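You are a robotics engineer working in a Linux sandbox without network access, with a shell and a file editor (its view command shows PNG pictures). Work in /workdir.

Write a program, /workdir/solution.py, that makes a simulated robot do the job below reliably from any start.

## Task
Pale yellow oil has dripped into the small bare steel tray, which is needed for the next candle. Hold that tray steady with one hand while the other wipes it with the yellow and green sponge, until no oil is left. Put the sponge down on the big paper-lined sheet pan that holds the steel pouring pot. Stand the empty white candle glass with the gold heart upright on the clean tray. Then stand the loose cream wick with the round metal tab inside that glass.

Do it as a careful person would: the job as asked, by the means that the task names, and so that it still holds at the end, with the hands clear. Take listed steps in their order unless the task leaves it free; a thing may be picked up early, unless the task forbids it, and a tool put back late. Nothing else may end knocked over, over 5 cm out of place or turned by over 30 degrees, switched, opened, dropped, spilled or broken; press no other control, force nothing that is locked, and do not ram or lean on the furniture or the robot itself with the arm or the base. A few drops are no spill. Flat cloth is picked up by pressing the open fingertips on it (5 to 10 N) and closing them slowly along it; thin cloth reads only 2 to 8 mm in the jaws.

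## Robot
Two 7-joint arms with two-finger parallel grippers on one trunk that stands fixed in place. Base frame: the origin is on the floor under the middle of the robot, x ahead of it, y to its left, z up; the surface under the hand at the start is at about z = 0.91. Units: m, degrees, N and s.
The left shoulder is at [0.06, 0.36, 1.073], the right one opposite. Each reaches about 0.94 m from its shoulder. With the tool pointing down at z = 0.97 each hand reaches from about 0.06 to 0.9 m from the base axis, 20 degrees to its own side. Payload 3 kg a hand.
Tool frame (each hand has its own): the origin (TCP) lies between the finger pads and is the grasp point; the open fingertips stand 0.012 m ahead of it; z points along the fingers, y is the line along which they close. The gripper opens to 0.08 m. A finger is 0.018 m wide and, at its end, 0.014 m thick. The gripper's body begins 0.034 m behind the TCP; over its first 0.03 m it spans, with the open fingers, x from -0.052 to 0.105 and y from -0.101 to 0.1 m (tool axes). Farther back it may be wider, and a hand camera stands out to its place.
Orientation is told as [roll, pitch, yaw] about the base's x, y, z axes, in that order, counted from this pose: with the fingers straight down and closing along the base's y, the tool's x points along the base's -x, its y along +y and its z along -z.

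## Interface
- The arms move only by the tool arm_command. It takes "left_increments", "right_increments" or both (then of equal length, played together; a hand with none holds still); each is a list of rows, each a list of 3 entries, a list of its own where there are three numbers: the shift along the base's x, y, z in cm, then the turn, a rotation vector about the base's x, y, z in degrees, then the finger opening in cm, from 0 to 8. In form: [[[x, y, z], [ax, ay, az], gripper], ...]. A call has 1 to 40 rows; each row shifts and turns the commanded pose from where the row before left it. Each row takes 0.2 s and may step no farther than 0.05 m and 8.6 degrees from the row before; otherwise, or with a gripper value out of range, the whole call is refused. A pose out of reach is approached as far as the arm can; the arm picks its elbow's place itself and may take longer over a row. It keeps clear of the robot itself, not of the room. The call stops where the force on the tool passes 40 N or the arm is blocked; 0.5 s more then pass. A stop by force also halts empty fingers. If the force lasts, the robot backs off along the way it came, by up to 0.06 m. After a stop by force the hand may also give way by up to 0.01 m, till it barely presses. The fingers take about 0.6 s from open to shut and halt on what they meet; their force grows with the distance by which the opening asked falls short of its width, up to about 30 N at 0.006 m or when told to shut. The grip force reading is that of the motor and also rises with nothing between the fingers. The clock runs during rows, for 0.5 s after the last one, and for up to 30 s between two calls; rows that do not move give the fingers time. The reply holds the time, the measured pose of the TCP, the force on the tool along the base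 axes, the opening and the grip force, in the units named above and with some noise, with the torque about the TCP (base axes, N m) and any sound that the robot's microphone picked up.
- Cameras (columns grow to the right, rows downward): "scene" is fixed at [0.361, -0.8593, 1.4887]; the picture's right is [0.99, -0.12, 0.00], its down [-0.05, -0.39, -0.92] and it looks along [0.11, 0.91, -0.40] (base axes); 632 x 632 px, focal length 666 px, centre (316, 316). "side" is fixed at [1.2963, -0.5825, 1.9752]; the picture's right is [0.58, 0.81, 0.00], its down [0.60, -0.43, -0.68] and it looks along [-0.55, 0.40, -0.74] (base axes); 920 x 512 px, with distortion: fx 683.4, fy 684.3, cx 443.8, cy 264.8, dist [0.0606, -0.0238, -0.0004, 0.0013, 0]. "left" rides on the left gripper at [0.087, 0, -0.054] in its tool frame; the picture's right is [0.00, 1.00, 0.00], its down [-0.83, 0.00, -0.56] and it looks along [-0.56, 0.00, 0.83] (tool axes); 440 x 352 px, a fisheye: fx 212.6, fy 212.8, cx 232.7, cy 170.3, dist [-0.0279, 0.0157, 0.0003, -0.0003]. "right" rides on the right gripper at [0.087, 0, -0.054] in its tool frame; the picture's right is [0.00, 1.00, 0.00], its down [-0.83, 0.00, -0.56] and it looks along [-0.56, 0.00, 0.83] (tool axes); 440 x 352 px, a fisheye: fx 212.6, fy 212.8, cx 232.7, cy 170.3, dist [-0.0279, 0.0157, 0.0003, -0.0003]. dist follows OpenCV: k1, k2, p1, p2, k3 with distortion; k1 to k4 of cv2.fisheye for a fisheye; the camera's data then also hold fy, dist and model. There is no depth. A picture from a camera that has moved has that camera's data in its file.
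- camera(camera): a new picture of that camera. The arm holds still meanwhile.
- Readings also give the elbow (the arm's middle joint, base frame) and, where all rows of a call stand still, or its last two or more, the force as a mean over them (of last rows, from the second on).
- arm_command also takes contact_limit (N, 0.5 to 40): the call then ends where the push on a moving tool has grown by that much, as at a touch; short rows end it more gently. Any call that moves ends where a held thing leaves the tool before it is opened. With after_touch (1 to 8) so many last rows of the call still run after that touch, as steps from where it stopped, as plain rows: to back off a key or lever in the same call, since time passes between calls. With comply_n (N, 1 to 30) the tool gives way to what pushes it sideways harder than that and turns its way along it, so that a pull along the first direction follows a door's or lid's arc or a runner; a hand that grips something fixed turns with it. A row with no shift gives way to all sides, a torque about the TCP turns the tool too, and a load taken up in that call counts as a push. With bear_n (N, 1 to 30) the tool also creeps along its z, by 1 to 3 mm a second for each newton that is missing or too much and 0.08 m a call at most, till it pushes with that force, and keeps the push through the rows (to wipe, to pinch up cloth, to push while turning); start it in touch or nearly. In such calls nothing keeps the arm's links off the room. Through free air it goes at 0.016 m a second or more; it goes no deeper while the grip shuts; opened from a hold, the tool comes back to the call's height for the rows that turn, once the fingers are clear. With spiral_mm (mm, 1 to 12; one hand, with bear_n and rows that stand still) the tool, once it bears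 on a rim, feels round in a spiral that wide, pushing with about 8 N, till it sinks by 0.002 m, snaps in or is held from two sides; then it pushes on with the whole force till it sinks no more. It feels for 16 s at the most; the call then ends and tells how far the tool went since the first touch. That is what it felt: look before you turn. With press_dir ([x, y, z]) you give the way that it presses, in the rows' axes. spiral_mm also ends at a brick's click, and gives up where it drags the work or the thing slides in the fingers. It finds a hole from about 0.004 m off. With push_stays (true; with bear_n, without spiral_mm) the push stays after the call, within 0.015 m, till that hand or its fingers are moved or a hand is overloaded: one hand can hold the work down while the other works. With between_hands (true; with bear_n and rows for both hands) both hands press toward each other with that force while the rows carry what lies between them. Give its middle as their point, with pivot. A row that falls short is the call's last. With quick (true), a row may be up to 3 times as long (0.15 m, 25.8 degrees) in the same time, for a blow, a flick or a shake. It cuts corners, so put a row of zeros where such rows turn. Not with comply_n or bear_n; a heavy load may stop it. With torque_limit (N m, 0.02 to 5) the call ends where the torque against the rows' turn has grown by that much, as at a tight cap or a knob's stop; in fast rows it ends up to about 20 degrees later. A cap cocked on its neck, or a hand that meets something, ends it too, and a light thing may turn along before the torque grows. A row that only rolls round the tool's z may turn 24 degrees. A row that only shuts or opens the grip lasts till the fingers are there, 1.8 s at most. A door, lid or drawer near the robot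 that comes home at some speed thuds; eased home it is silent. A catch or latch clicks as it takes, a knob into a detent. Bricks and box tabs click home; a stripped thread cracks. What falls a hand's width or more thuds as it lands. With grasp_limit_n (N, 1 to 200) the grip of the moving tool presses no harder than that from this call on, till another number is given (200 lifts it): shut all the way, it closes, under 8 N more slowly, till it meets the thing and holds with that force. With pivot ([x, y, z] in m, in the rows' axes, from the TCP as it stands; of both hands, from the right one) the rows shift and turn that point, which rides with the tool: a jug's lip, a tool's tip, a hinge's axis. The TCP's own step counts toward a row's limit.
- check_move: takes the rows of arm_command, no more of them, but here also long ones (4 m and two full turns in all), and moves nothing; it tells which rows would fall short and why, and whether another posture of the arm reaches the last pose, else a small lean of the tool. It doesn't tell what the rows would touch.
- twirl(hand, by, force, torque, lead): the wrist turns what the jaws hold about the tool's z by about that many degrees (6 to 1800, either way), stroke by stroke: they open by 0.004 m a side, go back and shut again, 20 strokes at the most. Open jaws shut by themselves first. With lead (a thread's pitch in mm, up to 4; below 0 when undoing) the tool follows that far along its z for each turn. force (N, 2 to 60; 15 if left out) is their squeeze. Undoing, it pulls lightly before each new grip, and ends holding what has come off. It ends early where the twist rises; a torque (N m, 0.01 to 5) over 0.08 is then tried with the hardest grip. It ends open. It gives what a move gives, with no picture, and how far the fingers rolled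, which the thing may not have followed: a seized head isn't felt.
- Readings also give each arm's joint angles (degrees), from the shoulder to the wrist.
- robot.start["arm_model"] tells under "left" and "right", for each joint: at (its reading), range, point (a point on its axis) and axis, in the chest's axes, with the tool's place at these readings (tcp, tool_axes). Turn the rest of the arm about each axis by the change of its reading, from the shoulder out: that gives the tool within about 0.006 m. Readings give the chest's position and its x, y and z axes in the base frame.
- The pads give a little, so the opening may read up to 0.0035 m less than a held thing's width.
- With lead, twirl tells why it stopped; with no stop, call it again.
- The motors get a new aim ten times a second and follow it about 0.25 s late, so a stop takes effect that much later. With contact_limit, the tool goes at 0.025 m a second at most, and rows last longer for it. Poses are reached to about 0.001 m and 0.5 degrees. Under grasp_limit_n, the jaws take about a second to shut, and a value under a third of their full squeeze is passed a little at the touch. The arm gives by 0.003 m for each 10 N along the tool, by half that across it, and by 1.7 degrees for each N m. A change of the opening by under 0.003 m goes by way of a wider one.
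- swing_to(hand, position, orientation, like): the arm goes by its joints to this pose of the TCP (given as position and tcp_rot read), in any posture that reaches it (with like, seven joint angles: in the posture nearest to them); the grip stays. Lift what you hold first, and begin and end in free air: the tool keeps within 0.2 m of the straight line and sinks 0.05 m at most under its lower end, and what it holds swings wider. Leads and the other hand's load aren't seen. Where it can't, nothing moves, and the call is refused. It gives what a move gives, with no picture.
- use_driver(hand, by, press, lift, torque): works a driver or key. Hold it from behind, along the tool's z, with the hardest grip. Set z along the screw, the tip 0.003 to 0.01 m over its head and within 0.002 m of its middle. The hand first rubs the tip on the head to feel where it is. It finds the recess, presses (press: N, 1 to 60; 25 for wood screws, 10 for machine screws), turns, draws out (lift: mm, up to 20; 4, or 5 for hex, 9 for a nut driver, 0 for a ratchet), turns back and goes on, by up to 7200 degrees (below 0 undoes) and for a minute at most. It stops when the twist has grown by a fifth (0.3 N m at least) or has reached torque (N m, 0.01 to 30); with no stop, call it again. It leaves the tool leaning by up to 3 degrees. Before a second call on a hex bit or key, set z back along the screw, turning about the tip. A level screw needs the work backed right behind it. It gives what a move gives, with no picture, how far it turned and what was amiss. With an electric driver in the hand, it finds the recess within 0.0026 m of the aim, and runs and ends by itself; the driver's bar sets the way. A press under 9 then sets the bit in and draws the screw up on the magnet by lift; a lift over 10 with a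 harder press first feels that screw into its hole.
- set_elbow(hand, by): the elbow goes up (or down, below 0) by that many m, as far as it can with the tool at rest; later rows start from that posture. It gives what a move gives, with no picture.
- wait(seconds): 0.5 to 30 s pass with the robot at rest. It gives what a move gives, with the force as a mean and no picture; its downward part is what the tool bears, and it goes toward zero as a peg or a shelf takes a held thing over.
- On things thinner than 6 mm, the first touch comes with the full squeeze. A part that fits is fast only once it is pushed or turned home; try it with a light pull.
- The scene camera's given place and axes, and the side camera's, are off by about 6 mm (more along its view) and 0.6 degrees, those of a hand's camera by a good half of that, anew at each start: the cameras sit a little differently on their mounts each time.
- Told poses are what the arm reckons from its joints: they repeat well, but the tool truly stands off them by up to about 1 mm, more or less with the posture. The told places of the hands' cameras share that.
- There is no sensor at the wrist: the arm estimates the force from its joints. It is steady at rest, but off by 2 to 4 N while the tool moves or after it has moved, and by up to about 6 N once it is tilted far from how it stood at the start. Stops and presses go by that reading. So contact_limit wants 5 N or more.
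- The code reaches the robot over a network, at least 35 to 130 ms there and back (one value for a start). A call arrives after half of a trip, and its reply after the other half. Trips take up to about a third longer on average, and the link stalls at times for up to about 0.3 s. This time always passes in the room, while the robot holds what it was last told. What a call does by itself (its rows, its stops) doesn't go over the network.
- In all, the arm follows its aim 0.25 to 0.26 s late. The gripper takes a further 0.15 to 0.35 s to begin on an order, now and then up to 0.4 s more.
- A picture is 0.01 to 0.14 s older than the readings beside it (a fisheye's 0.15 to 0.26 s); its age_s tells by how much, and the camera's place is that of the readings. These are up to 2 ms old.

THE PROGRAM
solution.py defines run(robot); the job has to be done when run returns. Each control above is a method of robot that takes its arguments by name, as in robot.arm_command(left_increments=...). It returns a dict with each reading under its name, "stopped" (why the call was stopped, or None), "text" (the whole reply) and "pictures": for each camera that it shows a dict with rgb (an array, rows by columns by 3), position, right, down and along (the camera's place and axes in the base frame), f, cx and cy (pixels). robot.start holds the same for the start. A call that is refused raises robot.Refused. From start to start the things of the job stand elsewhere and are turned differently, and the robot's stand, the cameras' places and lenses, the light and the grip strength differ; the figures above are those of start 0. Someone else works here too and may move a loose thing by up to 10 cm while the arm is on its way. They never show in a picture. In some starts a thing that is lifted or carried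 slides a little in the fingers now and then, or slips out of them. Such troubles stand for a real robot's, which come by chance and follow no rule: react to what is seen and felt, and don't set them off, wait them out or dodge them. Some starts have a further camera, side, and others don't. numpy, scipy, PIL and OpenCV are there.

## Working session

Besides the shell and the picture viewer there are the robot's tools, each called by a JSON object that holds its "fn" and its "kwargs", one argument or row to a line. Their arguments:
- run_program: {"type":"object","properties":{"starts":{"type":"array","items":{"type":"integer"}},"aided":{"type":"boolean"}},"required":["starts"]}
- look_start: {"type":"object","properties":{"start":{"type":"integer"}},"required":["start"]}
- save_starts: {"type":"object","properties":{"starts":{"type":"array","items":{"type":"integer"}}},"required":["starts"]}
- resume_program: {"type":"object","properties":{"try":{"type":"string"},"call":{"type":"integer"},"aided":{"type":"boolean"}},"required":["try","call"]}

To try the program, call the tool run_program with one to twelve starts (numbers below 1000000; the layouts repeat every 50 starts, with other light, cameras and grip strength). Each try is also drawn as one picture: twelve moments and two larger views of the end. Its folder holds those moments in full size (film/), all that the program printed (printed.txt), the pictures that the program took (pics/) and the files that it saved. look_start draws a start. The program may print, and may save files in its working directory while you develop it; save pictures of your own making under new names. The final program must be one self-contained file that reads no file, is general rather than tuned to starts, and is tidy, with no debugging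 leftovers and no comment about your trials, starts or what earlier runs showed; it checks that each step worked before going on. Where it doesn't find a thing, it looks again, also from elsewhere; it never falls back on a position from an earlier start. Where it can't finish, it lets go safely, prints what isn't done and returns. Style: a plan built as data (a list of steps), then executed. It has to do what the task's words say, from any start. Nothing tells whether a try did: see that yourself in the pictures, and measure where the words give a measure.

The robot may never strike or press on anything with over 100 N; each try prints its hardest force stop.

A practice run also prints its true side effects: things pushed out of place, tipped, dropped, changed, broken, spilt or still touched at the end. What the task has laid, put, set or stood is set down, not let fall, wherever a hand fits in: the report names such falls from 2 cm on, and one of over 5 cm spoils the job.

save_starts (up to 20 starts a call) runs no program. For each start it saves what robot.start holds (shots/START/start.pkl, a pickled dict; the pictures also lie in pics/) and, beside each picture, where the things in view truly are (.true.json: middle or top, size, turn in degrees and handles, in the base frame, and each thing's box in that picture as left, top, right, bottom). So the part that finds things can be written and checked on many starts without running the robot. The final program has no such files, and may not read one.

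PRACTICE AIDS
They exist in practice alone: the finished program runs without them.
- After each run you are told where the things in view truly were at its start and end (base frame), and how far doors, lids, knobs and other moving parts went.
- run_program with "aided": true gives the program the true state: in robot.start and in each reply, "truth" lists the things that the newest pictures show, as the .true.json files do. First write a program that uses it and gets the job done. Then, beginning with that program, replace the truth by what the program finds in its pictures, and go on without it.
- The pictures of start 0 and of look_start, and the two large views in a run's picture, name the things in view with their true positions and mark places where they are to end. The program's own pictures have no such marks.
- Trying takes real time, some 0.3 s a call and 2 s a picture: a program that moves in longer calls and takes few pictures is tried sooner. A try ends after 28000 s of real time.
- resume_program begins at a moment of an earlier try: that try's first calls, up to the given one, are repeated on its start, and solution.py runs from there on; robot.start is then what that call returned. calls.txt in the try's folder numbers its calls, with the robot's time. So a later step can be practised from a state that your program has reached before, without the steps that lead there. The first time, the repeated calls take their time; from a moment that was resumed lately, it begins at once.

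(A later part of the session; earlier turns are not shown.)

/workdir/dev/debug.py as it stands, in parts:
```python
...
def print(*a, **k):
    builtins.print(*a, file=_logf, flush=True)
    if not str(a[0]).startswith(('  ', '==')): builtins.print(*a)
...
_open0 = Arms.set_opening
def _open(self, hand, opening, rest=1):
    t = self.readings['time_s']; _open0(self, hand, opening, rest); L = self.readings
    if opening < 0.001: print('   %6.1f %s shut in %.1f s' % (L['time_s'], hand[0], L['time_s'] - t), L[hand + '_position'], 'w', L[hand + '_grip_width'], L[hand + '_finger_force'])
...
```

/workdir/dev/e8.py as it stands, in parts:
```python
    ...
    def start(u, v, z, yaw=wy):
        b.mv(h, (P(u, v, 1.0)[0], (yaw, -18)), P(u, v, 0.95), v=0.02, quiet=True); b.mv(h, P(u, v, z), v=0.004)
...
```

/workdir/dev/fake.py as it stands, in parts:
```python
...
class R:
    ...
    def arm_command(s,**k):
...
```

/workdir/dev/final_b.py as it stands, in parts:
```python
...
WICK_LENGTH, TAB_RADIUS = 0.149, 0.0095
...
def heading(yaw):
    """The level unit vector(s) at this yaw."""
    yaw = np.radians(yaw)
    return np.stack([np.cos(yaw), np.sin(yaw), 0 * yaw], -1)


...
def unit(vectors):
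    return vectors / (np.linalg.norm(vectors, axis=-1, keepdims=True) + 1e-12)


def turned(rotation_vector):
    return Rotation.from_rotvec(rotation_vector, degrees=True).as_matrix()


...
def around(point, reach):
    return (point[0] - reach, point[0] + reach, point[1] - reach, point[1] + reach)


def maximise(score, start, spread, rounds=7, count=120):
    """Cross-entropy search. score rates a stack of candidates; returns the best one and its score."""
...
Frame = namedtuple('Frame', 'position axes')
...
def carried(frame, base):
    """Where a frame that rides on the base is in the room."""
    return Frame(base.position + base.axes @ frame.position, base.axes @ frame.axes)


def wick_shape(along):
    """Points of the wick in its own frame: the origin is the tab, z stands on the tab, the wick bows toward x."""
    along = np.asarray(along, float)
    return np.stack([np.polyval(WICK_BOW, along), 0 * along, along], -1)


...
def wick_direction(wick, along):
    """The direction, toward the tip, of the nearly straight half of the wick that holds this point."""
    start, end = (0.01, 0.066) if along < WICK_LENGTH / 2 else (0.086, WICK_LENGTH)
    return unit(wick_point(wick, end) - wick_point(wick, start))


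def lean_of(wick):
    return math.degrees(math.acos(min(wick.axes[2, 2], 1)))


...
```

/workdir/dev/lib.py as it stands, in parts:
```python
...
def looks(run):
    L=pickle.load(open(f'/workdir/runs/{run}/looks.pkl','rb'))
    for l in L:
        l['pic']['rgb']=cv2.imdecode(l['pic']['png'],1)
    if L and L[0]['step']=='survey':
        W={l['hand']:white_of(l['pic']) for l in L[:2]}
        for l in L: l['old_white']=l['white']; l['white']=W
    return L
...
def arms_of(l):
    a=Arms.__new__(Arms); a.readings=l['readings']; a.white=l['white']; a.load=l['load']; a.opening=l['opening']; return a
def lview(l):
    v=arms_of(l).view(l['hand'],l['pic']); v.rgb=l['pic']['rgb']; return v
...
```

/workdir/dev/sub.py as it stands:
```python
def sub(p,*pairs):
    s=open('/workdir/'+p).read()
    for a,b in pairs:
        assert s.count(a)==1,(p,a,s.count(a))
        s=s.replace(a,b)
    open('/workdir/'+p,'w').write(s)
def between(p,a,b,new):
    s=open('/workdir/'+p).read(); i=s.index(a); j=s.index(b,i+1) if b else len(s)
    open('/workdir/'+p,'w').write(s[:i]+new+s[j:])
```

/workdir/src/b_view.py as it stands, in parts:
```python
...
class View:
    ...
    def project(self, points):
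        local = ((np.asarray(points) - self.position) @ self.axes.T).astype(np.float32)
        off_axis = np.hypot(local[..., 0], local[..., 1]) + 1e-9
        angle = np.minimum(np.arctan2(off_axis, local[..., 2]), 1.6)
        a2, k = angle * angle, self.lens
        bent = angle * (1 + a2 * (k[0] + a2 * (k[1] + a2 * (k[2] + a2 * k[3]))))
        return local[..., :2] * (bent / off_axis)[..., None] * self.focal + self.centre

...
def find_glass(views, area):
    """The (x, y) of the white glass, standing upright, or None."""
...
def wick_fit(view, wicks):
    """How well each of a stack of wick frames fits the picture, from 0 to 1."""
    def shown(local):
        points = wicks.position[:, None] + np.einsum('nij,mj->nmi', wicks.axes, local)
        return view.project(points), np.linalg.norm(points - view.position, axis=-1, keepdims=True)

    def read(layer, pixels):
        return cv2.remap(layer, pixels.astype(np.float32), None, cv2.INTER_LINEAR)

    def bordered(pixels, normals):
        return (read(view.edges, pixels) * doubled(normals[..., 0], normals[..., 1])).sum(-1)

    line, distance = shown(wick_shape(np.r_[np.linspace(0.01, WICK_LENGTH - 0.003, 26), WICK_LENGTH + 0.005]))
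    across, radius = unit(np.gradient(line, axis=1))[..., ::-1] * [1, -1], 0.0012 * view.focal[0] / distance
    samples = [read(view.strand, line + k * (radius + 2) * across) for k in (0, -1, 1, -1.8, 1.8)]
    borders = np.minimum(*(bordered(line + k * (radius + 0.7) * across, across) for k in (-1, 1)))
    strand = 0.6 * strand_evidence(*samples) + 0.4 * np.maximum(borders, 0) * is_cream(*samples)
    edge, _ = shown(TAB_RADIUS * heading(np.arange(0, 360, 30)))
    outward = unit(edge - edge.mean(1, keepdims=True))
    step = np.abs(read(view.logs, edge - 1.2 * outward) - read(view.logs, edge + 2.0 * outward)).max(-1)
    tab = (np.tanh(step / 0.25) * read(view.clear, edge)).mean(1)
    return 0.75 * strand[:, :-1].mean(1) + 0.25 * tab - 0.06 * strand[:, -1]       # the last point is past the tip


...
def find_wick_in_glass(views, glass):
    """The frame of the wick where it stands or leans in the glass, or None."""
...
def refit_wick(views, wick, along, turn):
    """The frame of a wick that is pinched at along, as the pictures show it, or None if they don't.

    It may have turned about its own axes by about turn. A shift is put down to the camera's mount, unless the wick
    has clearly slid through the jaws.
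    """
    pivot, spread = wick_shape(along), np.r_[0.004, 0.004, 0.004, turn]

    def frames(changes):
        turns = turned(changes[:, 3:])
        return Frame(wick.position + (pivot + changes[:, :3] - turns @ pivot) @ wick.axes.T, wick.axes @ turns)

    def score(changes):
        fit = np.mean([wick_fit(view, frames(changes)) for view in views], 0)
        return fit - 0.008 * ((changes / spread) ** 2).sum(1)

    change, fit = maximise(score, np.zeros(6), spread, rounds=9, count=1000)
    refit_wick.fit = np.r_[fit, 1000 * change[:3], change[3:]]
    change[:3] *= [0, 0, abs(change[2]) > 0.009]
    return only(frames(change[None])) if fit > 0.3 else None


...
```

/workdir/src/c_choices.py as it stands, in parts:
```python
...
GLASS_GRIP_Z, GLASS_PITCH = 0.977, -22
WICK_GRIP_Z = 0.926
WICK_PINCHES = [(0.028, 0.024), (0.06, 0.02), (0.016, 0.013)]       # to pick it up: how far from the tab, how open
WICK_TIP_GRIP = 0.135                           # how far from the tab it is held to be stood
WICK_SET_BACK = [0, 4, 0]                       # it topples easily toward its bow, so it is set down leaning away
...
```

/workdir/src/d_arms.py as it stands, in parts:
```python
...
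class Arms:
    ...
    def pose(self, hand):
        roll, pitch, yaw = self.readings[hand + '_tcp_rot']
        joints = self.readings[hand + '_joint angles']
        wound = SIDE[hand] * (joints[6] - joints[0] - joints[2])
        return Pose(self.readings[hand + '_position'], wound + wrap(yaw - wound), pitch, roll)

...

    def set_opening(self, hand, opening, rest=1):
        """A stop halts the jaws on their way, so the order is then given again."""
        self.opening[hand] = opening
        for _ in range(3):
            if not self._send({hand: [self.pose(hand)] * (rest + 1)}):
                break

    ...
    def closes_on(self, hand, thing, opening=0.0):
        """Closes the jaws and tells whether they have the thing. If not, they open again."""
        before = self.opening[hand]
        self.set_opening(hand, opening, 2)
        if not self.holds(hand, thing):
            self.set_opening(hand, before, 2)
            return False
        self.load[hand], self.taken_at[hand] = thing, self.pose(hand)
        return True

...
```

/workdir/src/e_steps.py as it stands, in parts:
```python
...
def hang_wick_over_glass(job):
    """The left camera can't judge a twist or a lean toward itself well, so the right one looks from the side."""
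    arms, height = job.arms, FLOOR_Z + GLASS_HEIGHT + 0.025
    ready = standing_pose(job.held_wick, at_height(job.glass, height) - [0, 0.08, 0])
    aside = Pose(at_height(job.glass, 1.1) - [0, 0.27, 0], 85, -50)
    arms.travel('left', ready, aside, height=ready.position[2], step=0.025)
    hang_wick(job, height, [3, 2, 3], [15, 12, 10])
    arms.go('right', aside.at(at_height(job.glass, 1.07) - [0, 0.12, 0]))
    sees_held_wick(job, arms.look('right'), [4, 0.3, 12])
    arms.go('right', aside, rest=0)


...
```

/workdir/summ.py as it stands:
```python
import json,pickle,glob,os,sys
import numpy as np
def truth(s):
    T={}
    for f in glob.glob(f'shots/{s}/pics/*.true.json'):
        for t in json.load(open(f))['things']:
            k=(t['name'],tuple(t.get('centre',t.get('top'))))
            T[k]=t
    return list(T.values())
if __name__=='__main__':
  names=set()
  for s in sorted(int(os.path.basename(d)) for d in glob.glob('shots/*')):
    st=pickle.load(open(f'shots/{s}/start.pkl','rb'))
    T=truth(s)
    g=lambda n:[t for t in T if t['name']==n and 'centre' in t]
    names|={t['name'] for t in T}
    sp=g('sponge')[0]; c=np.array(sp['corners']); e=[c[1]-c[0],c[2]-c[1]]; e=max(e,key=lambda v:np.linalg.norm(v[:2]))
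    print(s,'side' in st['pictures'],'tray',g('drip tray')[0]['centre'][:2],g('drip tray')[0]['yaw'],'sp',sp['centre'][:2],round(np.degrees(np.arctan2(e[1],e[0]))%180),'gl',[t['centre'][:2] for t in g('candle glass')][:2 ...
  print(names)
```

View /tmp/m.png

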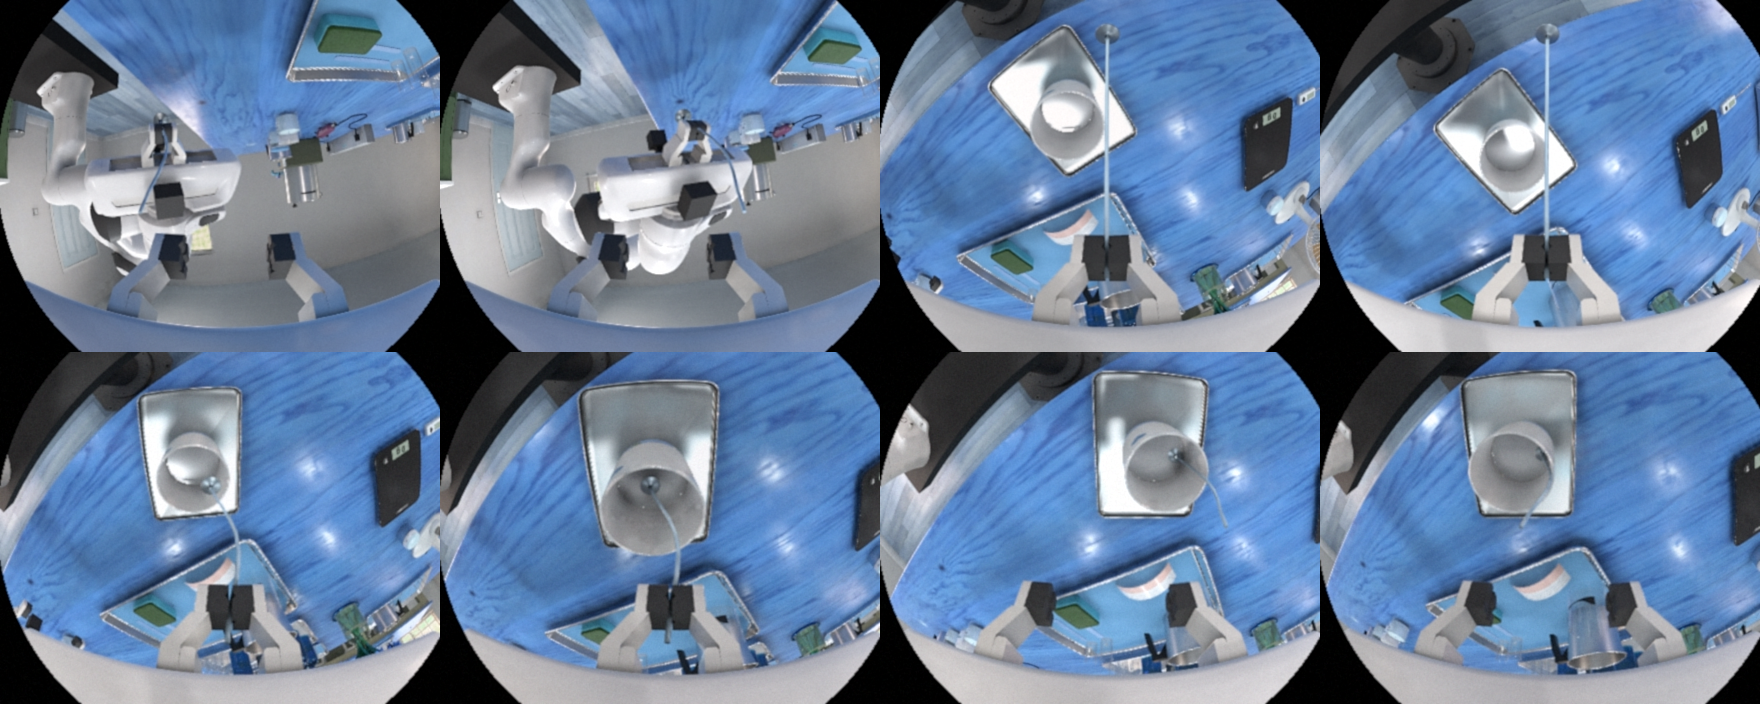

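```bash
cd /workdir; grep " 102.8 s" runs/070_start324/calls.txt; cat > solution.py <<'EOF'
def run(robot):
    z = [[0,0,0],[0,0,0]]
    t = [robot.start['time_s']]
    def do(tag, rows, **o):
        r = robot.arm_command(right_increments=rows, **o)
        print(tag, round(r['time_s']-t[0],1), r['right_position'][2], r['right_grip_width'], r['right_finger_force'], r['stopped'] or ''); t[0] = r['time_s']
    do('ask 0.5', [z+[0.05]]*2)
    do('  hold', [z+[0.05]]*2)
    do('open', [z+[1.2]])
    do('ask 0.2', [z+[0.02]]*2)
    do('open', [z+[1.2]])
    do('ask 1.0', [z+[0.1]]*2)
    do('open', [z+[2.4]])
    do('limit 6', [z+[0]]*2, grasp_limit_n=6)
    do('  hold', [z+[0]]*2)
    do('open', [z+[2.4]])
    do('limit 6 ask 0.2', [z+[0.02]]*2)
    do('open', [z+[2.4]])
    do('up', [[[0,0,3],[0,0,0],2.4]])
    do('empty limit 6 ask 0', [z+[0]]*2)
    do('open', [z+[2.4]], grasp_limit_n=200)
    do('empty ask 0.5', [z+[0.05]]*2)
    do('open', [z+[1.2]])
    do('empty ask 0.2', [z+[0.02]]*2)
EOF
```

```text
62 102.8 s arm_command
```

{"fn": "resume_program", "kwargs": {
  "try": "070_start324",
  "call": 62
}}

```text
start 324: the program ran to its end; ended at 129 s after 18 calls; force stops 0; side effects: none; picture: runs/071_start324/film.png
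truly, at the start (base frame, m): sponge middle [0.447, -0.192, 0.926]; drip tray middle [0.517, 0.149, 0.915], turned -173.0 degrees; front sheet pan top [0.835, -0.074, 0.912], turned -91.0 degrees; candle glass middle [0.816, -0.009, 0.956], turned -91.0 degrees; drip tray top [0.517, 0.146, 0.912], turned -173.0 degrees; tabbed wick middle [0.849, -0.077, 0.918], turned -91.0 degrees
truly, at the end (base frame, m): sponge middle [0.748, -0.145, 0.929]; drip tray middle [0.517, 0.149, 0.915], turned -173.0 degrees; front sheet pan top [0.835, -0.074, 0.912], turned -91.0 degrees; candle glass middle [0.517, 0.153, 0.957], turned -82.0 degrees; drip tray top [0.517, 0.146, 0.912], turned -173.0 degrees; tabbed wick middle [0.85, -0.079, 0.918], turned -89.0 degrees; sheet pan middle [0.835, -0.074, 0.923], turned -91.0 degrees; parchment liner middle [0.844, -0.074, 0.914], its own corners [[0.69, 0.136, 0.913], [0.687, -0.282, 0.913], [0.99, -0.262, 0.933], [0.993, 0.112, 0.93]], 99% lying open; stirring stick middle [0.839, -0.193, 0.914], turned -2.0 degrees; curled label strip middle [0.733, 0.03, 0.928], turned -90.0 degrees; beaker middle [0.935, -0.186, 0.947], turned 96.0 degrees; pouring pot middle [0.92, 0.031, 0.972], turned 89.0 degrees; stirring stick middle [0.842, -0.244, 0.914], turned -2.0 degrees; candle glass middle [0.818, 0.092, 0.956], turned -90.0 degrees; beaker middle [0.94, -0.243, 0.947], turned 95.0 degrees; beaker middle [1.121, -0.235, 0.947], turned -138.0 degrees
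truly, parts that move: label drawer slides from 0 (shut) to 300 (open) mm: 0 at the start, 0 to 0 on the way, 0 at the end; tool drawer slides from 0 (shut) to 300 (open) mm: 0 at the start, 0 to 0 on the way, 0 at the end; kitchen scale tare button slides from 0 (shut) to 2 (open) mm: -0 at the start, -0 to -0 on the way, -0 at the end; thermometer key slides from 0 (shut) to 2 (open) mm: -0 at the start, -0 to -0 on the way, -0 at the end
ask 0.5 1.1 0.9271 0.0012 33.9 
  hold 1.0 0.9271 0.0012 33.7 
open 1.7 0.9271 0.0124 0.0 
ask 0.2 1.3 0.927 0.0012 34.2 
open 1.2 0.927 0.0124 0.1 
ask 1.0 1.4 0.927 0.0012 34.3 
open 1.2 0.9271 0.0242 0.0 
limit 6 2.5 0.9271 0.0019 4.1 
  hold 1.8 0.9271 0.0019 6.4 
open 1.0 0.9271 0.0239 0.1 
limit 6 ask 0.2 2.6 0.9271 0.0019 5.6 
open 1.1 0.9271 0.0239 0.1 
up 0.8 0.9563 0.0239 0.0 
empty limit 6 ask 0 2.4 0.9569 0.0 10.1 
open 1.1 0.957 0.0239 0.0 
empty ask 0.5 1.4 0.957 0.0 26.8 
open 1.2 0.9569 0.0121 0.0 
empty ask 0.2 1.2 0.957 0.0 26.5
```

```bash
cd /workdir/dev; cp -r ../src ../src_bak_070; python - <<'EOF'
from sub import sub
sub('src/d_arms.py',
('''    def set_opening(self, hand, opening, rest=1):''','''    def set_opening(self, hand, opening, rest=1, **options):'''),
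('''[self.pose(hand)] * (rest + 1)}):''','''[self.pose(hand)] * (rest + 1)}, **options):'''),
('''        self.set_opening(hand, opening, 2)
        if not self.holds''','''        self.set_opening(hand, opening, 2, grasp_limit_n=WICK_SQUEEZE if thing == 'wick' else 200)
        if not self.holds'''))
sub('src/c_choices.py',
('''WICK_GRIP_Z = 0.926
''','''WICK_GRIP_Z = 0.926
WICK_SQUEEZE = 7                                # N; a hard squeeze twists the wick or sinks it into a pad
'''))
sub('src/b_view.py',
('''    It may have turned about its own axes by about turn. A shift is put down to the camera's mount, unless the wick
    has clearly slid through the jaws.
    """
    pivot, spread = wick_shape(along), np.r_[0.004, 0.004, 0.004, turn]

    def frames(changes):
        turns = turned(changes[:, 3:])
''','''    turn tells by about how much it may have tilted (across its bow, and in it) and twisted. A shift is put down to
    the camera's mount, unless the wick has clearly slid through the jaws.
    """
    pivot, spread = wick_shape(along), np.r_[0.004, 0.004, 0.004, turn]
    pinched = wick_direction(wick, along) @ wick.axes

    def frames(changes):
        turns = turned(changes[:, 3:] * [1, 1, 0]) @ turned(changes[:, 5:] * pinched)
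'''),
('''    change, fit = maximise(score, np.zeros(6), spread, rounds=9, count=1000)
''','''    twists = [twist for twist in (0, -45, 45, -90, 90) if abs(twist) < 2 * turn[2]]
    change, fit = max((maximise(score, [0, 0, 0, 0, 0, twist], np.minimum(spread, 18), rounds=9, count=1000)
                       for twist in twists), key=lambda found: found[1])
'''))
sub('src/e_steps.py',('[3, 2, 3], [15, 12, 10])','[3, 2, 3], [15, 12, 60])'))
EOF
sed -i 's/def _open(self, hand, opening, rest=1):/def _open(self, hand, opening, rest=1, **o):/; s/_open0(self, hand, opening, rest)/_open0(self, hand, opening, rest, **o)/' debug.py
cat > t30.py <<'EOF'
from lib import *
from multiprocessing import Pool
def one(run):
    out=[]
    L=looks(run)
    for k,l in enumerate(L):
        if l['step']=='hang_wick_over_glass' and l['hand']=='left' and (L[k-1]['step']=='hand_wick_over' or '324' in run):
            v=lview(l); a=arms_of(l); w=carried(Frame(*l['job']['held_wick']),a.pose('left'))
            s='%s %d'%(run,k)
            for turn in ([3,2,3],[15,12,60]):
                t=time.time(); r=refit_wick([v],w,WICK_TIP_GRIP,turn); s+=' | %s %.1fs'%(np.round(refit_wick.fit,2).tolist(),time.time()-t)
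            out.append(s)
    return out
runs=[os.path.basename(r) for r in sorted(glob.glob('/workdir/runs/070_*')+glob.glob('/workdir/runs/064_*'))]
with Pool(4) as p:
    for o in p.map(one,runs): print('\n'.join(o))
EOF
nproc; python t30.py
```

```text
2
064_start206 21 | [0.47, 3.67, -5.83, 1.32, 0.04, 0.55, -1.94] 0.3s | [0.56, 4.1, -0.73, -0.17, -3.02, 3.03, 71.0] 1.3s
064_start209 20 | [0.46, -1.49, 3.65, -0.36, 0.36, -0.93, 1.76] 0.2s | [0.57, -0.93, 1.28, -1.49, -1.25, -0.45, 64.88] 1.2s
064_start211 20 | [0.58, 0.62, -1.02, 1.55, 1.0, -0.23, -0.0] 0.2s | [0.69, 1.78, 1.32, -1.03, -15.48, 0.26, 84.7] 1.2s
064_start213 20 | [0.48, 0.41, -1.4, 5.65, 4.82, 0.02, -4.28] 0.3s | [0.6, 2.24, -0.9, -0.59, -0.52, 2.05, -25.15] 1.3s
064_start215 20 | [0.48, -4.69, -3.39, -0.68, -1.8, 1.17, -1.26] 0.3s | [0.51, -1.18, 1.0, -1.42, -1.98, 7.72, 75.93] 1.3s
064_start217 20 | [0.47, -1.55, -1.31, 7.36, 0.79, -0.58, 0.57] 0.3s | [0.52, 0.78, -1.08, -0.54, -0.22, 3.36, 69.64] 1.3s
064_start219 23 | [0.45, 2.31, -0.97, 1.19, -1.06, -0.72, 0.13] 0.3s | [0.56, 3.31, 1.2, -2.27, -2.03, 2.14, 68.04] 1.3s
064_start222 20 | [0.5, -2.88, -2.83, -1.65, -0.8, 0.96, 0.27] 0.2s | [0.51, -2.62, 0.26, 1.17, -5.8, 1.41, -19.47] 1.2s
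064_start226 20 | [0.42, -5.52, 2.12, -5.28, 0.52, -0.46, 1.72] 0.3s | [0.59, -4.78, 1.72, -5.03, -2.52, 0.99, 69.09] 1.3s

064_start231 20 | [0.45, -3.83, -6.97, -0.02, 1.31, 0.4, 0.42] 0.2s | [0.58, -2.25, 2.31, -3.88, -7.87, 3.22, 74.29] 1.2s
064_start235 23 | [0.48, -3.12, -3.22, -2.75, 1.66, -0.5, -1.33] 0.3s | [0.6, -3.11, -1.97, -1.35, -2.09, -0.07, 64.05] 1.3s
070_start303 20 | [0.41, -3.41, 0.6, -1.6, 0.79, -1.39, 1.14] 0.2s | [0.55, -2.56, 4.14, -0.68, -2.43, 0.53, 69.22] 1.2s
070_start308 20 | [0.51, 1.69, -0.77, -1.32, 0.35, -0.08, -2.4] 0.3s | [0.54, 2.22, -2.3, -2.33, 2.28, 1.08, 60.82] 1.1s
070_start311 20 | [0.54, -0.9, -1.85, 1.57, 2.61, -0.73, -2.11] 0.3s | [0.61, -0.1, -0.94, 2.88, 1.06, 0.77, 63.51] 1.3s
070_start312 20 | [0.52, -3.54, 1.33, -6.61, -1.84, -1.11, -0.84] 0.3s | [0.56, -3.6, 0.41, -2.85, 0.98, 0.61, 65.29] 1.2s
070_start317 20 | [0.46, -0.51, -2.59, -3.33, 1.05, 0.2, -1.86] 0.2s | [0.57, -0.04, -0.55, -4.86, -1.24, 2.32, 68.09] 1.3s
070_start320 21 | [0.45, -1.28, 1.21, -3.22, -0.01, -4.65, 1.32] 0.2s | [0.56, -1.78, 0.77, -3.21, -3.36, -5.84, 61.18] 0.8s
070_start324 20 | [0.25, -5.22, -0.16, 1.42, -0.4, 2.28, 0.91] 0.3s | [0.73, -4.21, 2.44, -2.12, -20.06, 1.97, 84.98] 1.0s
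070_start324 21 | [0.24, -3.58, 1.95, -2.9, 1.11, -0.25, 0.13] 0.1s | [0.73, -3.72, 2.84, -2.15, -3.07, -2.16, 86.36] 0.6s
070_start324 22 | [0.24, -4.41, 3.02, -3.12, 1.19, -0.88, 0.08] 0.1s | [0.72, -4.06, 2.41, -3.56, -1.73, -2.44, 86.01] 0.6s
070_start324 23 | [0.23, -4.09, 2.23, -3.37, 1.57, -0.39, 0.23] 0.1s | [0.72, -4.28, 3.37, -2.1, -2.16, -2.39, 85.55] 0.5s
070_start324 24 | [0.23, -4.0, 3.75, -2.34, 1.05, -0.66, 0.17] 0.1s | [0.72, -3.95, 3.55, -2.27, -2.47, -2.29, 87.01] 0.6s
070_start324 25 | [0.25, -4.0, 2.0, -2.87, 0.93, -0.35, -0.18] 0.1s | [0.74, -3.99, 1.29, -2.96, -2.07, -2.18, 86.06] 0.6s
070_start324 26 | [0.24, -4.09, 2.63, -3.12, 0.6, 0.45, 0.15] 0.1s | [0.72, -4.36, 3.31, -1.65, -2.86, -2.16, 85.12] 0.6s
070_start328 20 | [0.47, -2.13, -2.76, 0.89, 2.17, -0.68, 1.43] 0.1s | [0.6, -1.51, 2.86, -0.35, -3.31, 1.18, 70.67] 0.6s
070_start329 20 | [0.53, -3.29, 1.68, 1.01, 0.53, -0.21, -0.52] 0.3s | [0.55, -2.58, 3.59, -1.69, -0.47, 1.26, 63.35] 0.9s
070_start335 20 | [0.48, -1.6, -0.33, -0.87, 1.16, -0.27, -1.59] 0.1s | [0.62, -0.41, -0.03, -3.35, -2.41, 1.2, 68.39] 0.6s
```

```bash
cd /workdir/dev; cat > t31.py <<'EOF'
from lib import *
ims=[]
for run,k in (('070_start324',20),('070_start320',21),('070_start303',20),('064_start211',20)):
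    l=looks(run)[k]; v=lview(l); a=arms_of(l); w=carried(Frame(*l['job']['held_wick']),a.pose('left'))
    im=cv2.resize(v.rgb[...,::-1],None,fx=3,fy=3,interpolation=cv2.INTER_CUBIC)
    for turn,col in (([3,2,3],(255,0,0)),([15,12,60],(0,0,255))):
        refit_wick([v],w,WICK_TIP_GRIP,turn); c=refit_wick.fit[1:]*[.001,.001,.001,1,1,1]
        pivot=wick_shape(WICK_TIP_GRIP); pinched=wick_direction(w,WICK_TIP_GRIP)@w.axes
        T=turned(c[3:]*[1,1,0])@turned(c[5]*pinched)
        f=Frame(w.position+(pivot+c[:3]-T@pivot)@w.axes.T,w.axes@T)
        for q in v.project(np.vstack([f.position+wick_shape(np.linspace(0.01,WICK_LENGTH,26))@f.axes.T,f.position+TAB_RADIUS*heading(np.arange(0,360,30))@f.axes.T])): cv2.circle(im,tuple(np.rint(3*q+1).astype(int)),2,col,-1)
    ims.append(im[30:900,480:900])
cv2.imwrite('/tmp/m.png',np.hstack(ims))
EOF
python t31.py
```

```text
(no output)
```

View /tmp/m.png

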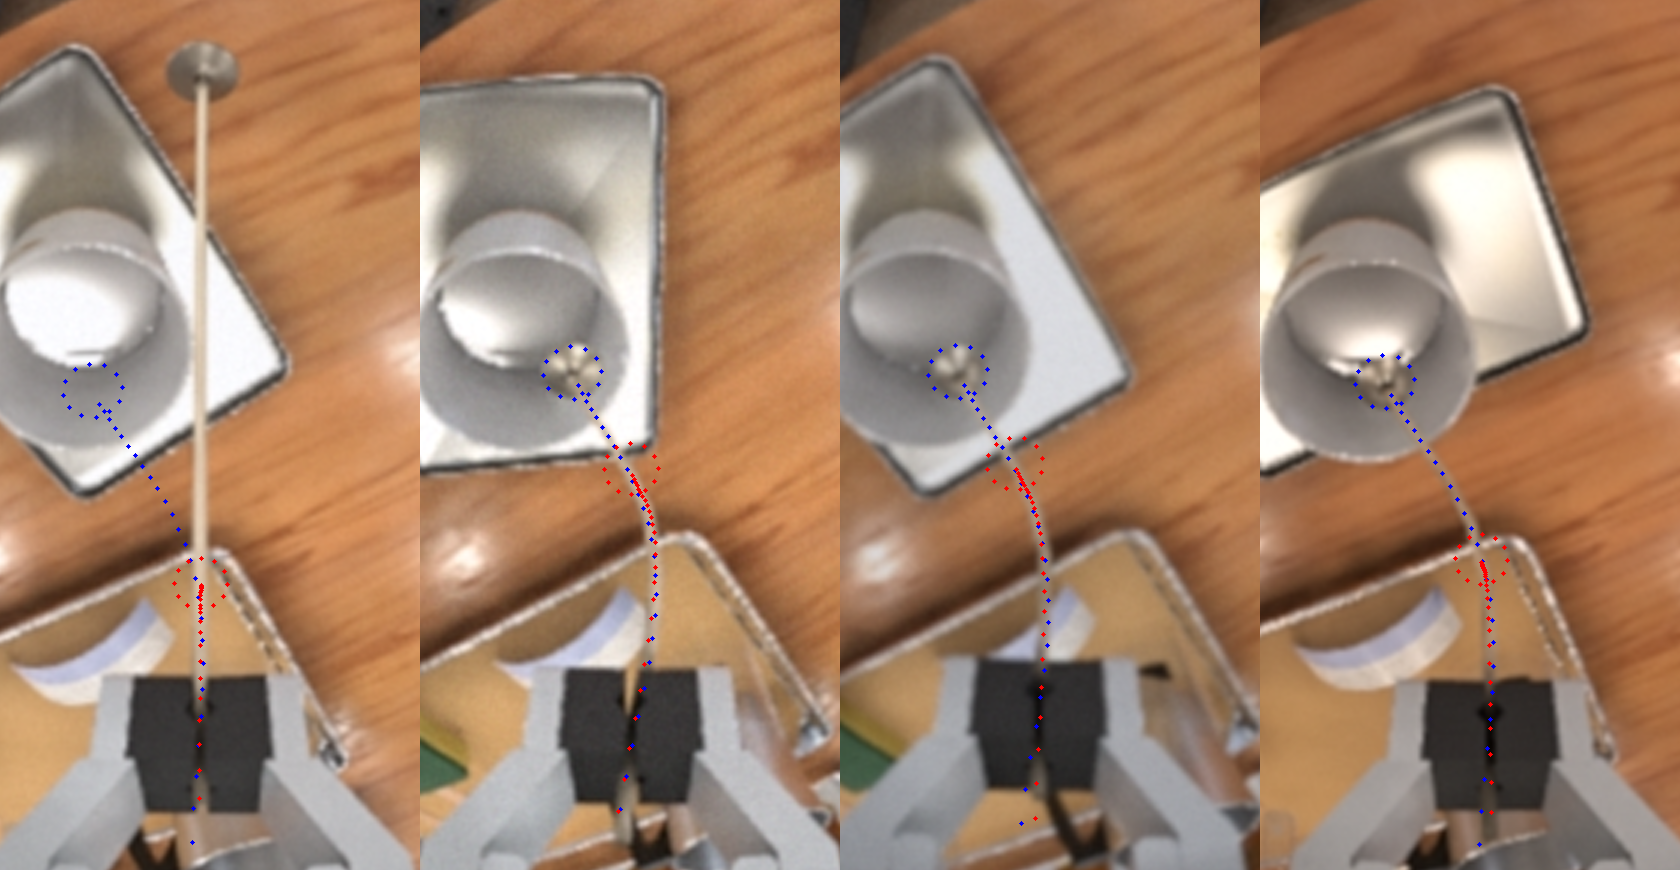

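```bash
cd /workdir/dev; python - <<'EOF'
from sub import sub
sub('src/b_view.py',
('''    def score(changes):
        fit = np.mean([wick_fit(view, frames(changes)) for view in views], 0)
        return fit - 0.008 * ((changes / spread) ** 2).sum(1)
''','''    def span(view, wicks):
        tips = wicks.position + WICK_LENGTH * wicks.axes[..., 2]
        return np.linalg.norm(view.project(tips) - view.project(wicks.position), axis=-1)

    def score(changes):     # a wick that looks much shorter would fit any clear part of the strand, so it counts less
        wicks = frames(changes)
        fit = np.mean([wick_fit(view, wicks) * np.minimum(span(view, wicks) / span(view, wick) + 0.1, 1) ** 2
                       for view in views], 0)
        return fit - 0.008 * ((changes / spread) ** 2).sum(1)
'''))
EOF
sed -i "s/'324' in run/('324' in run and k<23)/; s/Pool(4)/Pool(2)/" t30.py; python t30.py; python t31.py
```

```text
064_start206 21 | [0.47, 3.6, -5.83, 1.32, 0.08, 0.55, -1.27] 0.3s | [0.52, 3.6, -0.71, 2.18, -6.84, 0.93, -20.45] 0.6s
064_start209 20 | [0.46, -1.45, 3.18, -0.67, 0.67, -0.92, 2.17] 0.2s | [0.55, -2.06, -0.37, 2.9, 0.65, -1.55, 61.44] 0.7s
064_start211 20 | [0.58, 0.88, -1.78, 0.97, 1.41, -0.12, 0.15] 0.1s | [0.59, 1.15, -3.51, -0.2, 5.69, 0.71, 19.89] 0.6s
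064_start213 20 | [0.48, 0.41, -1.4, 5.65, 4.82, 0.02, -4.28] 0.3s | [0.6, 2.32, -0.83, -0.76, -1.29, 2.17, -27.51] 0.7s
064_start215 20 | [0.48, -4.7, -3.32, -0.51, -1.71, 1.21, -1.27] 0.1s | [0.48, -4.09, 0.46, -2.03, -7.73, 1.97, -19.08] 0.6s
064_start217 20 | [0.47, -1.48, -1.91, 7.07, 1.35, -0.51, 2.2] 0.1s | [0.51, -0.13, 0.84, 4.5, 0.84, 3.13, 68.72] 0.6s
064_start219 23 | [0.45, 2.31, -0.97, 1.19, -1.06, -0.72, 0.13] 0.1s | [0.52, 2.43, -0.35, 2.38, -0.34, 1.37, 66.47] 0.7s
064_start222 20 | [0.5, -2.88, -2.83, -1.65, -0.8, 0.96, 0.27] 0.1s | [0.51, -2.76, -2.31, -0.04, -5.04, 1.14, -18.52] 0.6s
064_start226 20 | [0.42, -5.52, 2.12, -5.28, 0.52, -0.46, 1.72] 0.1s | [0.5, -5.96, 2.49, 1.87, -1.16, 0.28, 67.96] 0.6s

064_start231 20 | [0.45, -3.83, -6.97, -0.02, 1.31, 0.4, 0.42] 0.1s | [0.48, -2.61, -0.42, -0.88, -7.55, 1.98, -25.12] 0.6s
064_start235 23 | [0.48, -3.12, -3.22, -2.75, 1.66, -0.5, -1.33] 0.1s | [0.58, -4.13, 1.26, 6.26, -1.25, 0.05, 66.1] 0.6s
070_start303 20 | [0.41, -3.41, 0.6, -1.6, 0.79, -1.39, 1.14] 0.1s | [0.49, -4.29, 0.01, 4.49, -0.01, -1.37, 64.03] 0.6s
070_start308 20 | [0.51, 1.69, -0.77, -1.32, 0.35, -0.08, -2.4] 0.1s | [0.52, 1.81, 0.18, 0.86, 2.4, 1.97, 67.23] 0.6s
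070_start311 20 | [0.54, -0.9, -1.85, 1.57, 2.61, -0.73, -2.11] 0.1s | [0.61, 0.08, -1.71, 2.43, 1.27, 0.9, 63.11] 0.6s
070_start312 20 | [0.52, -3.6, 0.96, -6.74, -1.48, -1.09, 0.03] 0.1s | [0.54, -3.85, 2.48, -1.17, 3.08, 0.47, 54.19] 0.6s
070_start317 20 | [0.46, -0.51, -2.59, -3.33, 1.05, 0.2, -1.86] 0.1s | [0.53, -0.96, -0.89, 0.36, 2.91, 1.58, 60.71] 0.6s
070_start320 21 | [0.45, -1.2, 0.78, -3.56, 0.07, -4.58, 0.81] 0.1s | [0.51, -3.05, -1.13, 0.58, 2.2, -5.86, 54.0] 0.7s
070_start324 20 | [0.25, -5.27, 0.6, 1.82, -0.88, 2.34, 0.15] 0.1s | [0.68, -4.57, 3.04, 2.04, 2.43, 1.64, 91.8] 0.7s
070_start324 21 | [0.24, -3.43, 1.91, -2.97, 1.04, -0.16, 0.19] 0.1s | [0.64, -5.63, -1.01, 5.69, 0.74, -1.96, 89.53] 0.7s
070_start324 22 | [0.24, -4.39, 3.0, -3.2, 1.13, -0.87, 0.1] 0.1s | [0.64, -6.09, -0.08, 5.58, 1.0, -1.82, 90.47] 0.7s
070_start328 20 | [0.47, -2.13, -2.76, 0.89, 2.17, -0.68, 1.43] 0.1s | [0.55, -2.09, -0.59, 3.71, 0.8, 0.92, 67.12] 0.6s
070_start329 20 | [0.53, -3.22, 0.25, 0.41, 1.29, -0.19, 0.45] 0.1s | [0.54, -2.94, -2.13, 0.05, 2.65, 0.41, 55.92] 0.6s
070_start335 20 | [0.48, -1.6, -0.33, -0.87, 1.16, -0.27, -1.59] 0.1s | [0.55, -1.82, -2.1, 2.28, 1.41, 0.49, 66.97] 0.7s
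```

View /tmp/m.png

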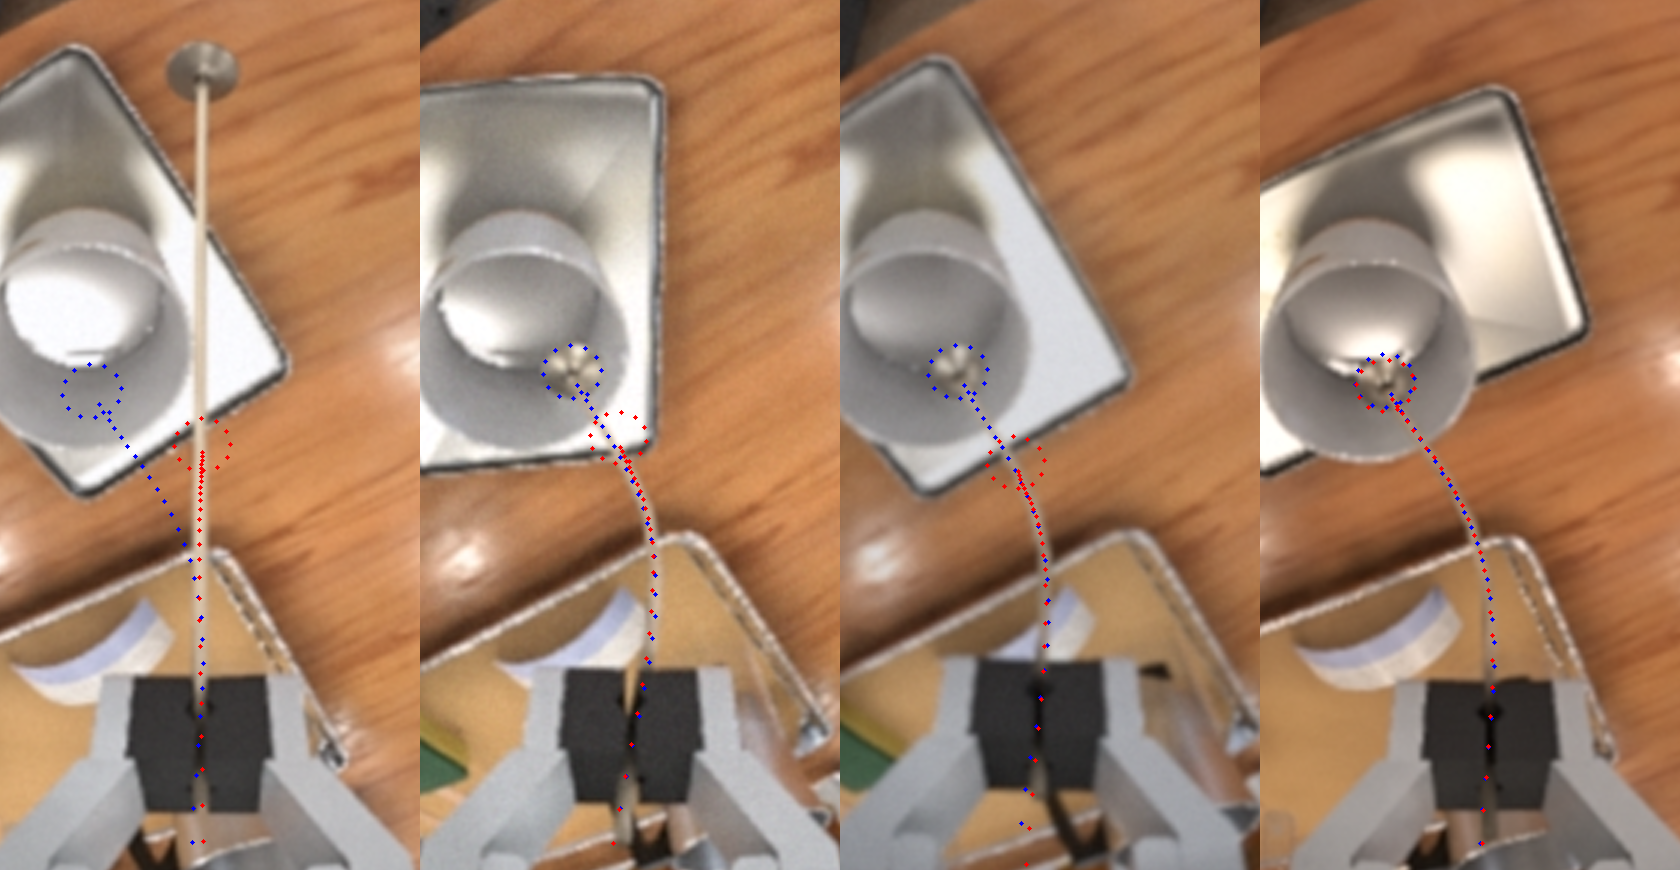

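```bash
cd /workdir/dev; python - <<'EOF'
from sub import sub
sub('src/b_view.py',
('''    def span(view, wicks):
        tips = wicks.position + WICK_LENGTH * wicks.axes[..., 2]
        return np.linalg.norm(view.project(tips) - view.project(wicks.position), axis=-1)

    def score(changes):     # a wick that looks much shorter would fit any clear part of the strand, so it counts less
        wicks = frames(changes)
        fit = np.mean([wick_fit(view, wicks) * np.minimum(span(view, wicks) / span(view, wick) + 0.1, 1) ** 2
                       for view in views], 0)
''','''    def score(changes):
        fit = np.mean([wick_fit(view, frames(changes)) for view in views], 0)
'''),
('''    across, radius = unit(np.gradient(line, axis=1))[..., ::-1] * [1, -1], 0.0012 * view.focal[0] / distance
''','''    onward = np.gradient(line, axis=1)
    across, radius = unit(onward)[..., ::-1] * [1, -1], 0.0012 * view.focal[0] / distance
'''),
('''    edge, _ = shown(''','''    strand *= np.minimum(np.linalg.norm(onward, axis=-1) / (1.8 * radius[..., 0]), 1)       # seen end-on it tells little
    edge, _ = shown('''))
EOF
python t30.py; python t31.py; cat > t32.py <<'EOF'
from lib import *
import re
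from multiprocessing import Pool
def one(run):
    L=looks(run); out=[]
    for line in open(f'/workdir/runs/{run}/log.txt'):
        m=re.match(r'  > find_wick_in_glass \[(\d+), (\d+)\] (.*)',line)
        if m:
            ks=[int(m.group(1)),int(m.group(2))]; V=[lview(L[k]) for k in ks]
            g=find_glass(V,around(L[ks[0]]['job']['glass'],0.15)); w=find_wick_in_glass(V,g)
            out.append('%s old %s new %s lean %s'%(run,m.group(3).split('fit')[1],np.round(find_wick_in_glass.fit,2),None if w is None else round(lean_of(w),1)))
    return out[:1]
runs=[os.path.basename(r) for r in sorted(glob.glob('/workdir/runs/070_*')+glob.glob('/workdir/runs/064_*'))]
with Pool(2) as p:
    for o in p.map(one,runs): print('\n'.join(o))
EOF
python t32.py
```

```text
064_start206 21 | [0.47, 3.67, -5.83, 1.32, 0.04, 0.55, -1.94] 0.1s | [0.5, 3.76, -4.16, 0.92, -4.32, 0.51, -15.44] 0.7s
064_start209 20 | [0.46, -1.49, 3.65, -0.36, 0.36, -0.93, 1.76] 0.1s | [0.48, -0.47, -1.03, -3.27, -0.58, -0.13, 65.4] 0.6s
064_start211 20 | [0.58, 0.62, -1.02, 1.55, 1.0, -0.23, -0.0] 0.1s | [0.59, 1.23, -4.46, -0.08, 7.15, 1.01, 23.3] 0.7s
064_start213 20 | [0.48, 0.41, -1.4, 5.65, 4.82, 0.02, -4.28] 0.1s | [0.6, 2.24, -0.9, -0.59, -0.52, 2.05, -25.15] 0.7s
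064_start215 20 | [0.48, -4.69, -3.39, -0.68, -1.8, 1.17, -1.26] 0.1s | [0.48, -4.84, -1.4, 0.53, -1.74, 1.49, 45.35] 0.6s
064_start217 20 | [0.47, -1.55, -1.31, 7.36, 0.79, -0.58, 0.57] 0.1s | [0.48, 0.07, -3.51, 1.68, 4.87, 2.29, 46.39] 0.7s
064_start219 23 | [0.45, 2.31, -0.97, 1.19, -1.06, -0.72, 0.13] 0.1s | [0.46, 3.43, -1.04, -1.98, -5.99, 0.42, -19.93] 0.7s
064_start222 20 | [0.5, -2.88, -2.83, -1.65, -0.8, 0.96, 0.27] 0.1s | [0.51, -2.88, 1.27, 1.58, -7.08, 1.46, -22.62] 0.7s
064_start226 20 | [0.42, -5.52, 2.12, -5.28, 0.52, -0.46, 1.72] 0.1s | [0.43, -6.43, -1.59, 1.6, 3.09, -0.55, 58.91] 0.7s

064_start231 20 | [0.45, -3.83, -6.97, -0.02, 1.31, 0.4, 0.42] 0.1s | [0.49, -3.63, -7.87, 0.59, 0.08, 0.7, 61.36] 0.7s
064_start235 23 | [0.48, -3.12, -3.22, -2.75, 1.66, -0.5, -1.33] 0.1s | [0.49, -3.37, -2.75, 0.76, -1.1, 0.1, 65.51] 0.7s
070_start303 20 | [0.41, -3.41, 0.6, -1.6, 0.79, -1.39, 1.14] 0.1s | [0.44, -2.72, -2.88, -2.84, 2.23, -0.01, 60.59] 0.7s
070_start308 20 | [0.51, 1.69, -0.77, -1.32, 0.35, -0.08, -2.4] 0.1s | [0.52, 0.27, 0.72, 4.93, 4.8, -0.22, 42.38] 0.6s
070_start311 20 | [0.54, -0.9, -1.85, 1.57, 2.61, -0.73, -2.11] 0.1s | [0.56, -0.08, 0.22, 0.57, -3.61, 0.28, -22.7] 0.7s
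070_start312 20 | [0.52, -3.54, 1.33, -6.61, -1.84, -1.11, -0.84] 0.1s | [0.52, -3.82, 0.19, -4.16, 3.04, -0.28, 42.21] 0.7s
070_start317 20 | [0.46, -0.51, -2.59, -3.33, 1.05, 0.2, -1.86] 0.1s | [0.52, -0.46, 1.19, -2.16, -6.38, 0.95, -29.79] 0.7s
070_start320 21 | [0.45, -1.28, 1.21, -3.22, -0.01, -4.65, 1.32] 0.1s | [0.49, -3.13, -3.08, -0.89, -0.09, -8.08, 37.41] 0.7s
070_start324 20 | [0.25, -5.22, -0.16, 1.42, -0.4, 2.28, 0.91] 0.1s | [0.6, -4.12, 1.97, -2.83, -0.29, 1.1, -89.47] 0.7s
070_start324 21 | [0.24, -3.58, 1.95, -2.9, 1.11, -0.25, 0.13] 0.1s | [0.53, -4.46, 1.81, 0.54, 0.47, -2.37, -89.73] 0.6s
070_start324 22 | [0.24, -4.41, 3.02, -3.12, 1.19, -0.88, 0.08] 0.1s | [0.51, -5.16, -3.11, 0.01, -20.25, -0.46, -100.04] 0.6s
070_start328 20 | [0.47, -2.13, -2.76, 0.89, 2.17, -0.68, 1.43] 0.1s | [0.48, -1.93, -2.82, -1.04, -0.22, -0.53, -8.75] 0.6s
070_start329 20 | [0.53, -3.29, 1.68, 1.01, 0.53, -0.21, -0.52] 0.1s | [0.53, -2.66, -2.92, -1.01, 5.35, 0.67, 42.84] 0.6s
070_start335 20 | [0.48, -1.6, -0.33, -0.87, 1.16, -0.27, -1.59] 0.1s | [0.5, -1.62, -3.4, 0.15, 1.03, 0.24, 65.3] 0.6s
064_start206 old  [0.49, 0.27]  new [0.49 0.27] lean 0.0
064_start209 old  [0.5, 0.28]  new [0.49 0.28] lean 0.0
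064_start211 old  [0.49, 0.28]  new [0.49 0.28] lean 0.0
064_start213 old  [0.45, 0.26]  new [0.45 0.26] lean 0.0
064_start215 old  [0.54, 0.31]  new [0.53 0.31] lean 0.0
064_start217 old  [0.52, 0.28]  new [0.52 0.28] lean 0.0
064_start219 old  [0.51, 0.28]  new [0.5  0.28] lean 0.0
064_start222 old  [0.53, 0.26]  new [0.52 0.26] lean 0.0
064_start226 old  [0.49, 0.23]  new [0.49 0.23] lean 0.0

064_start231 old  [0.51, 0.25]  new [0.5  0.25] lean 0.0
064_start235 old  [0.5, 0.27]  new [0.49 0.27] lean 0.0
070_start303 old  [0.41, 0.23]  new [0.41 0.23] lean 0.0
070_start308 old  [0.49, 0.24]  new [0.48 0.24] lean 0.0
070_start311 old  [0.22, 0.25]  new [0.13 0.25] lean None
070_start312 old  [0.49, 0.26]  new [0.48 0.26] lean 0.0
070_start317 old  [0.54, 0.31]  new [0.54 0.31] lean 0.0
070_start320 old  [0.3, 0.38]  new [0.29 0.37] lean 3.7

070_start328 old  [0.55, 0.28]  new [0.54 0.28] lean 0.0
070_start329 old  [0.52, 0.26]  new [0.51 0.26] lean 0.0
070_start335 old  [0.52, 0.26]  new [0.51 0.26] lean 0.0
```

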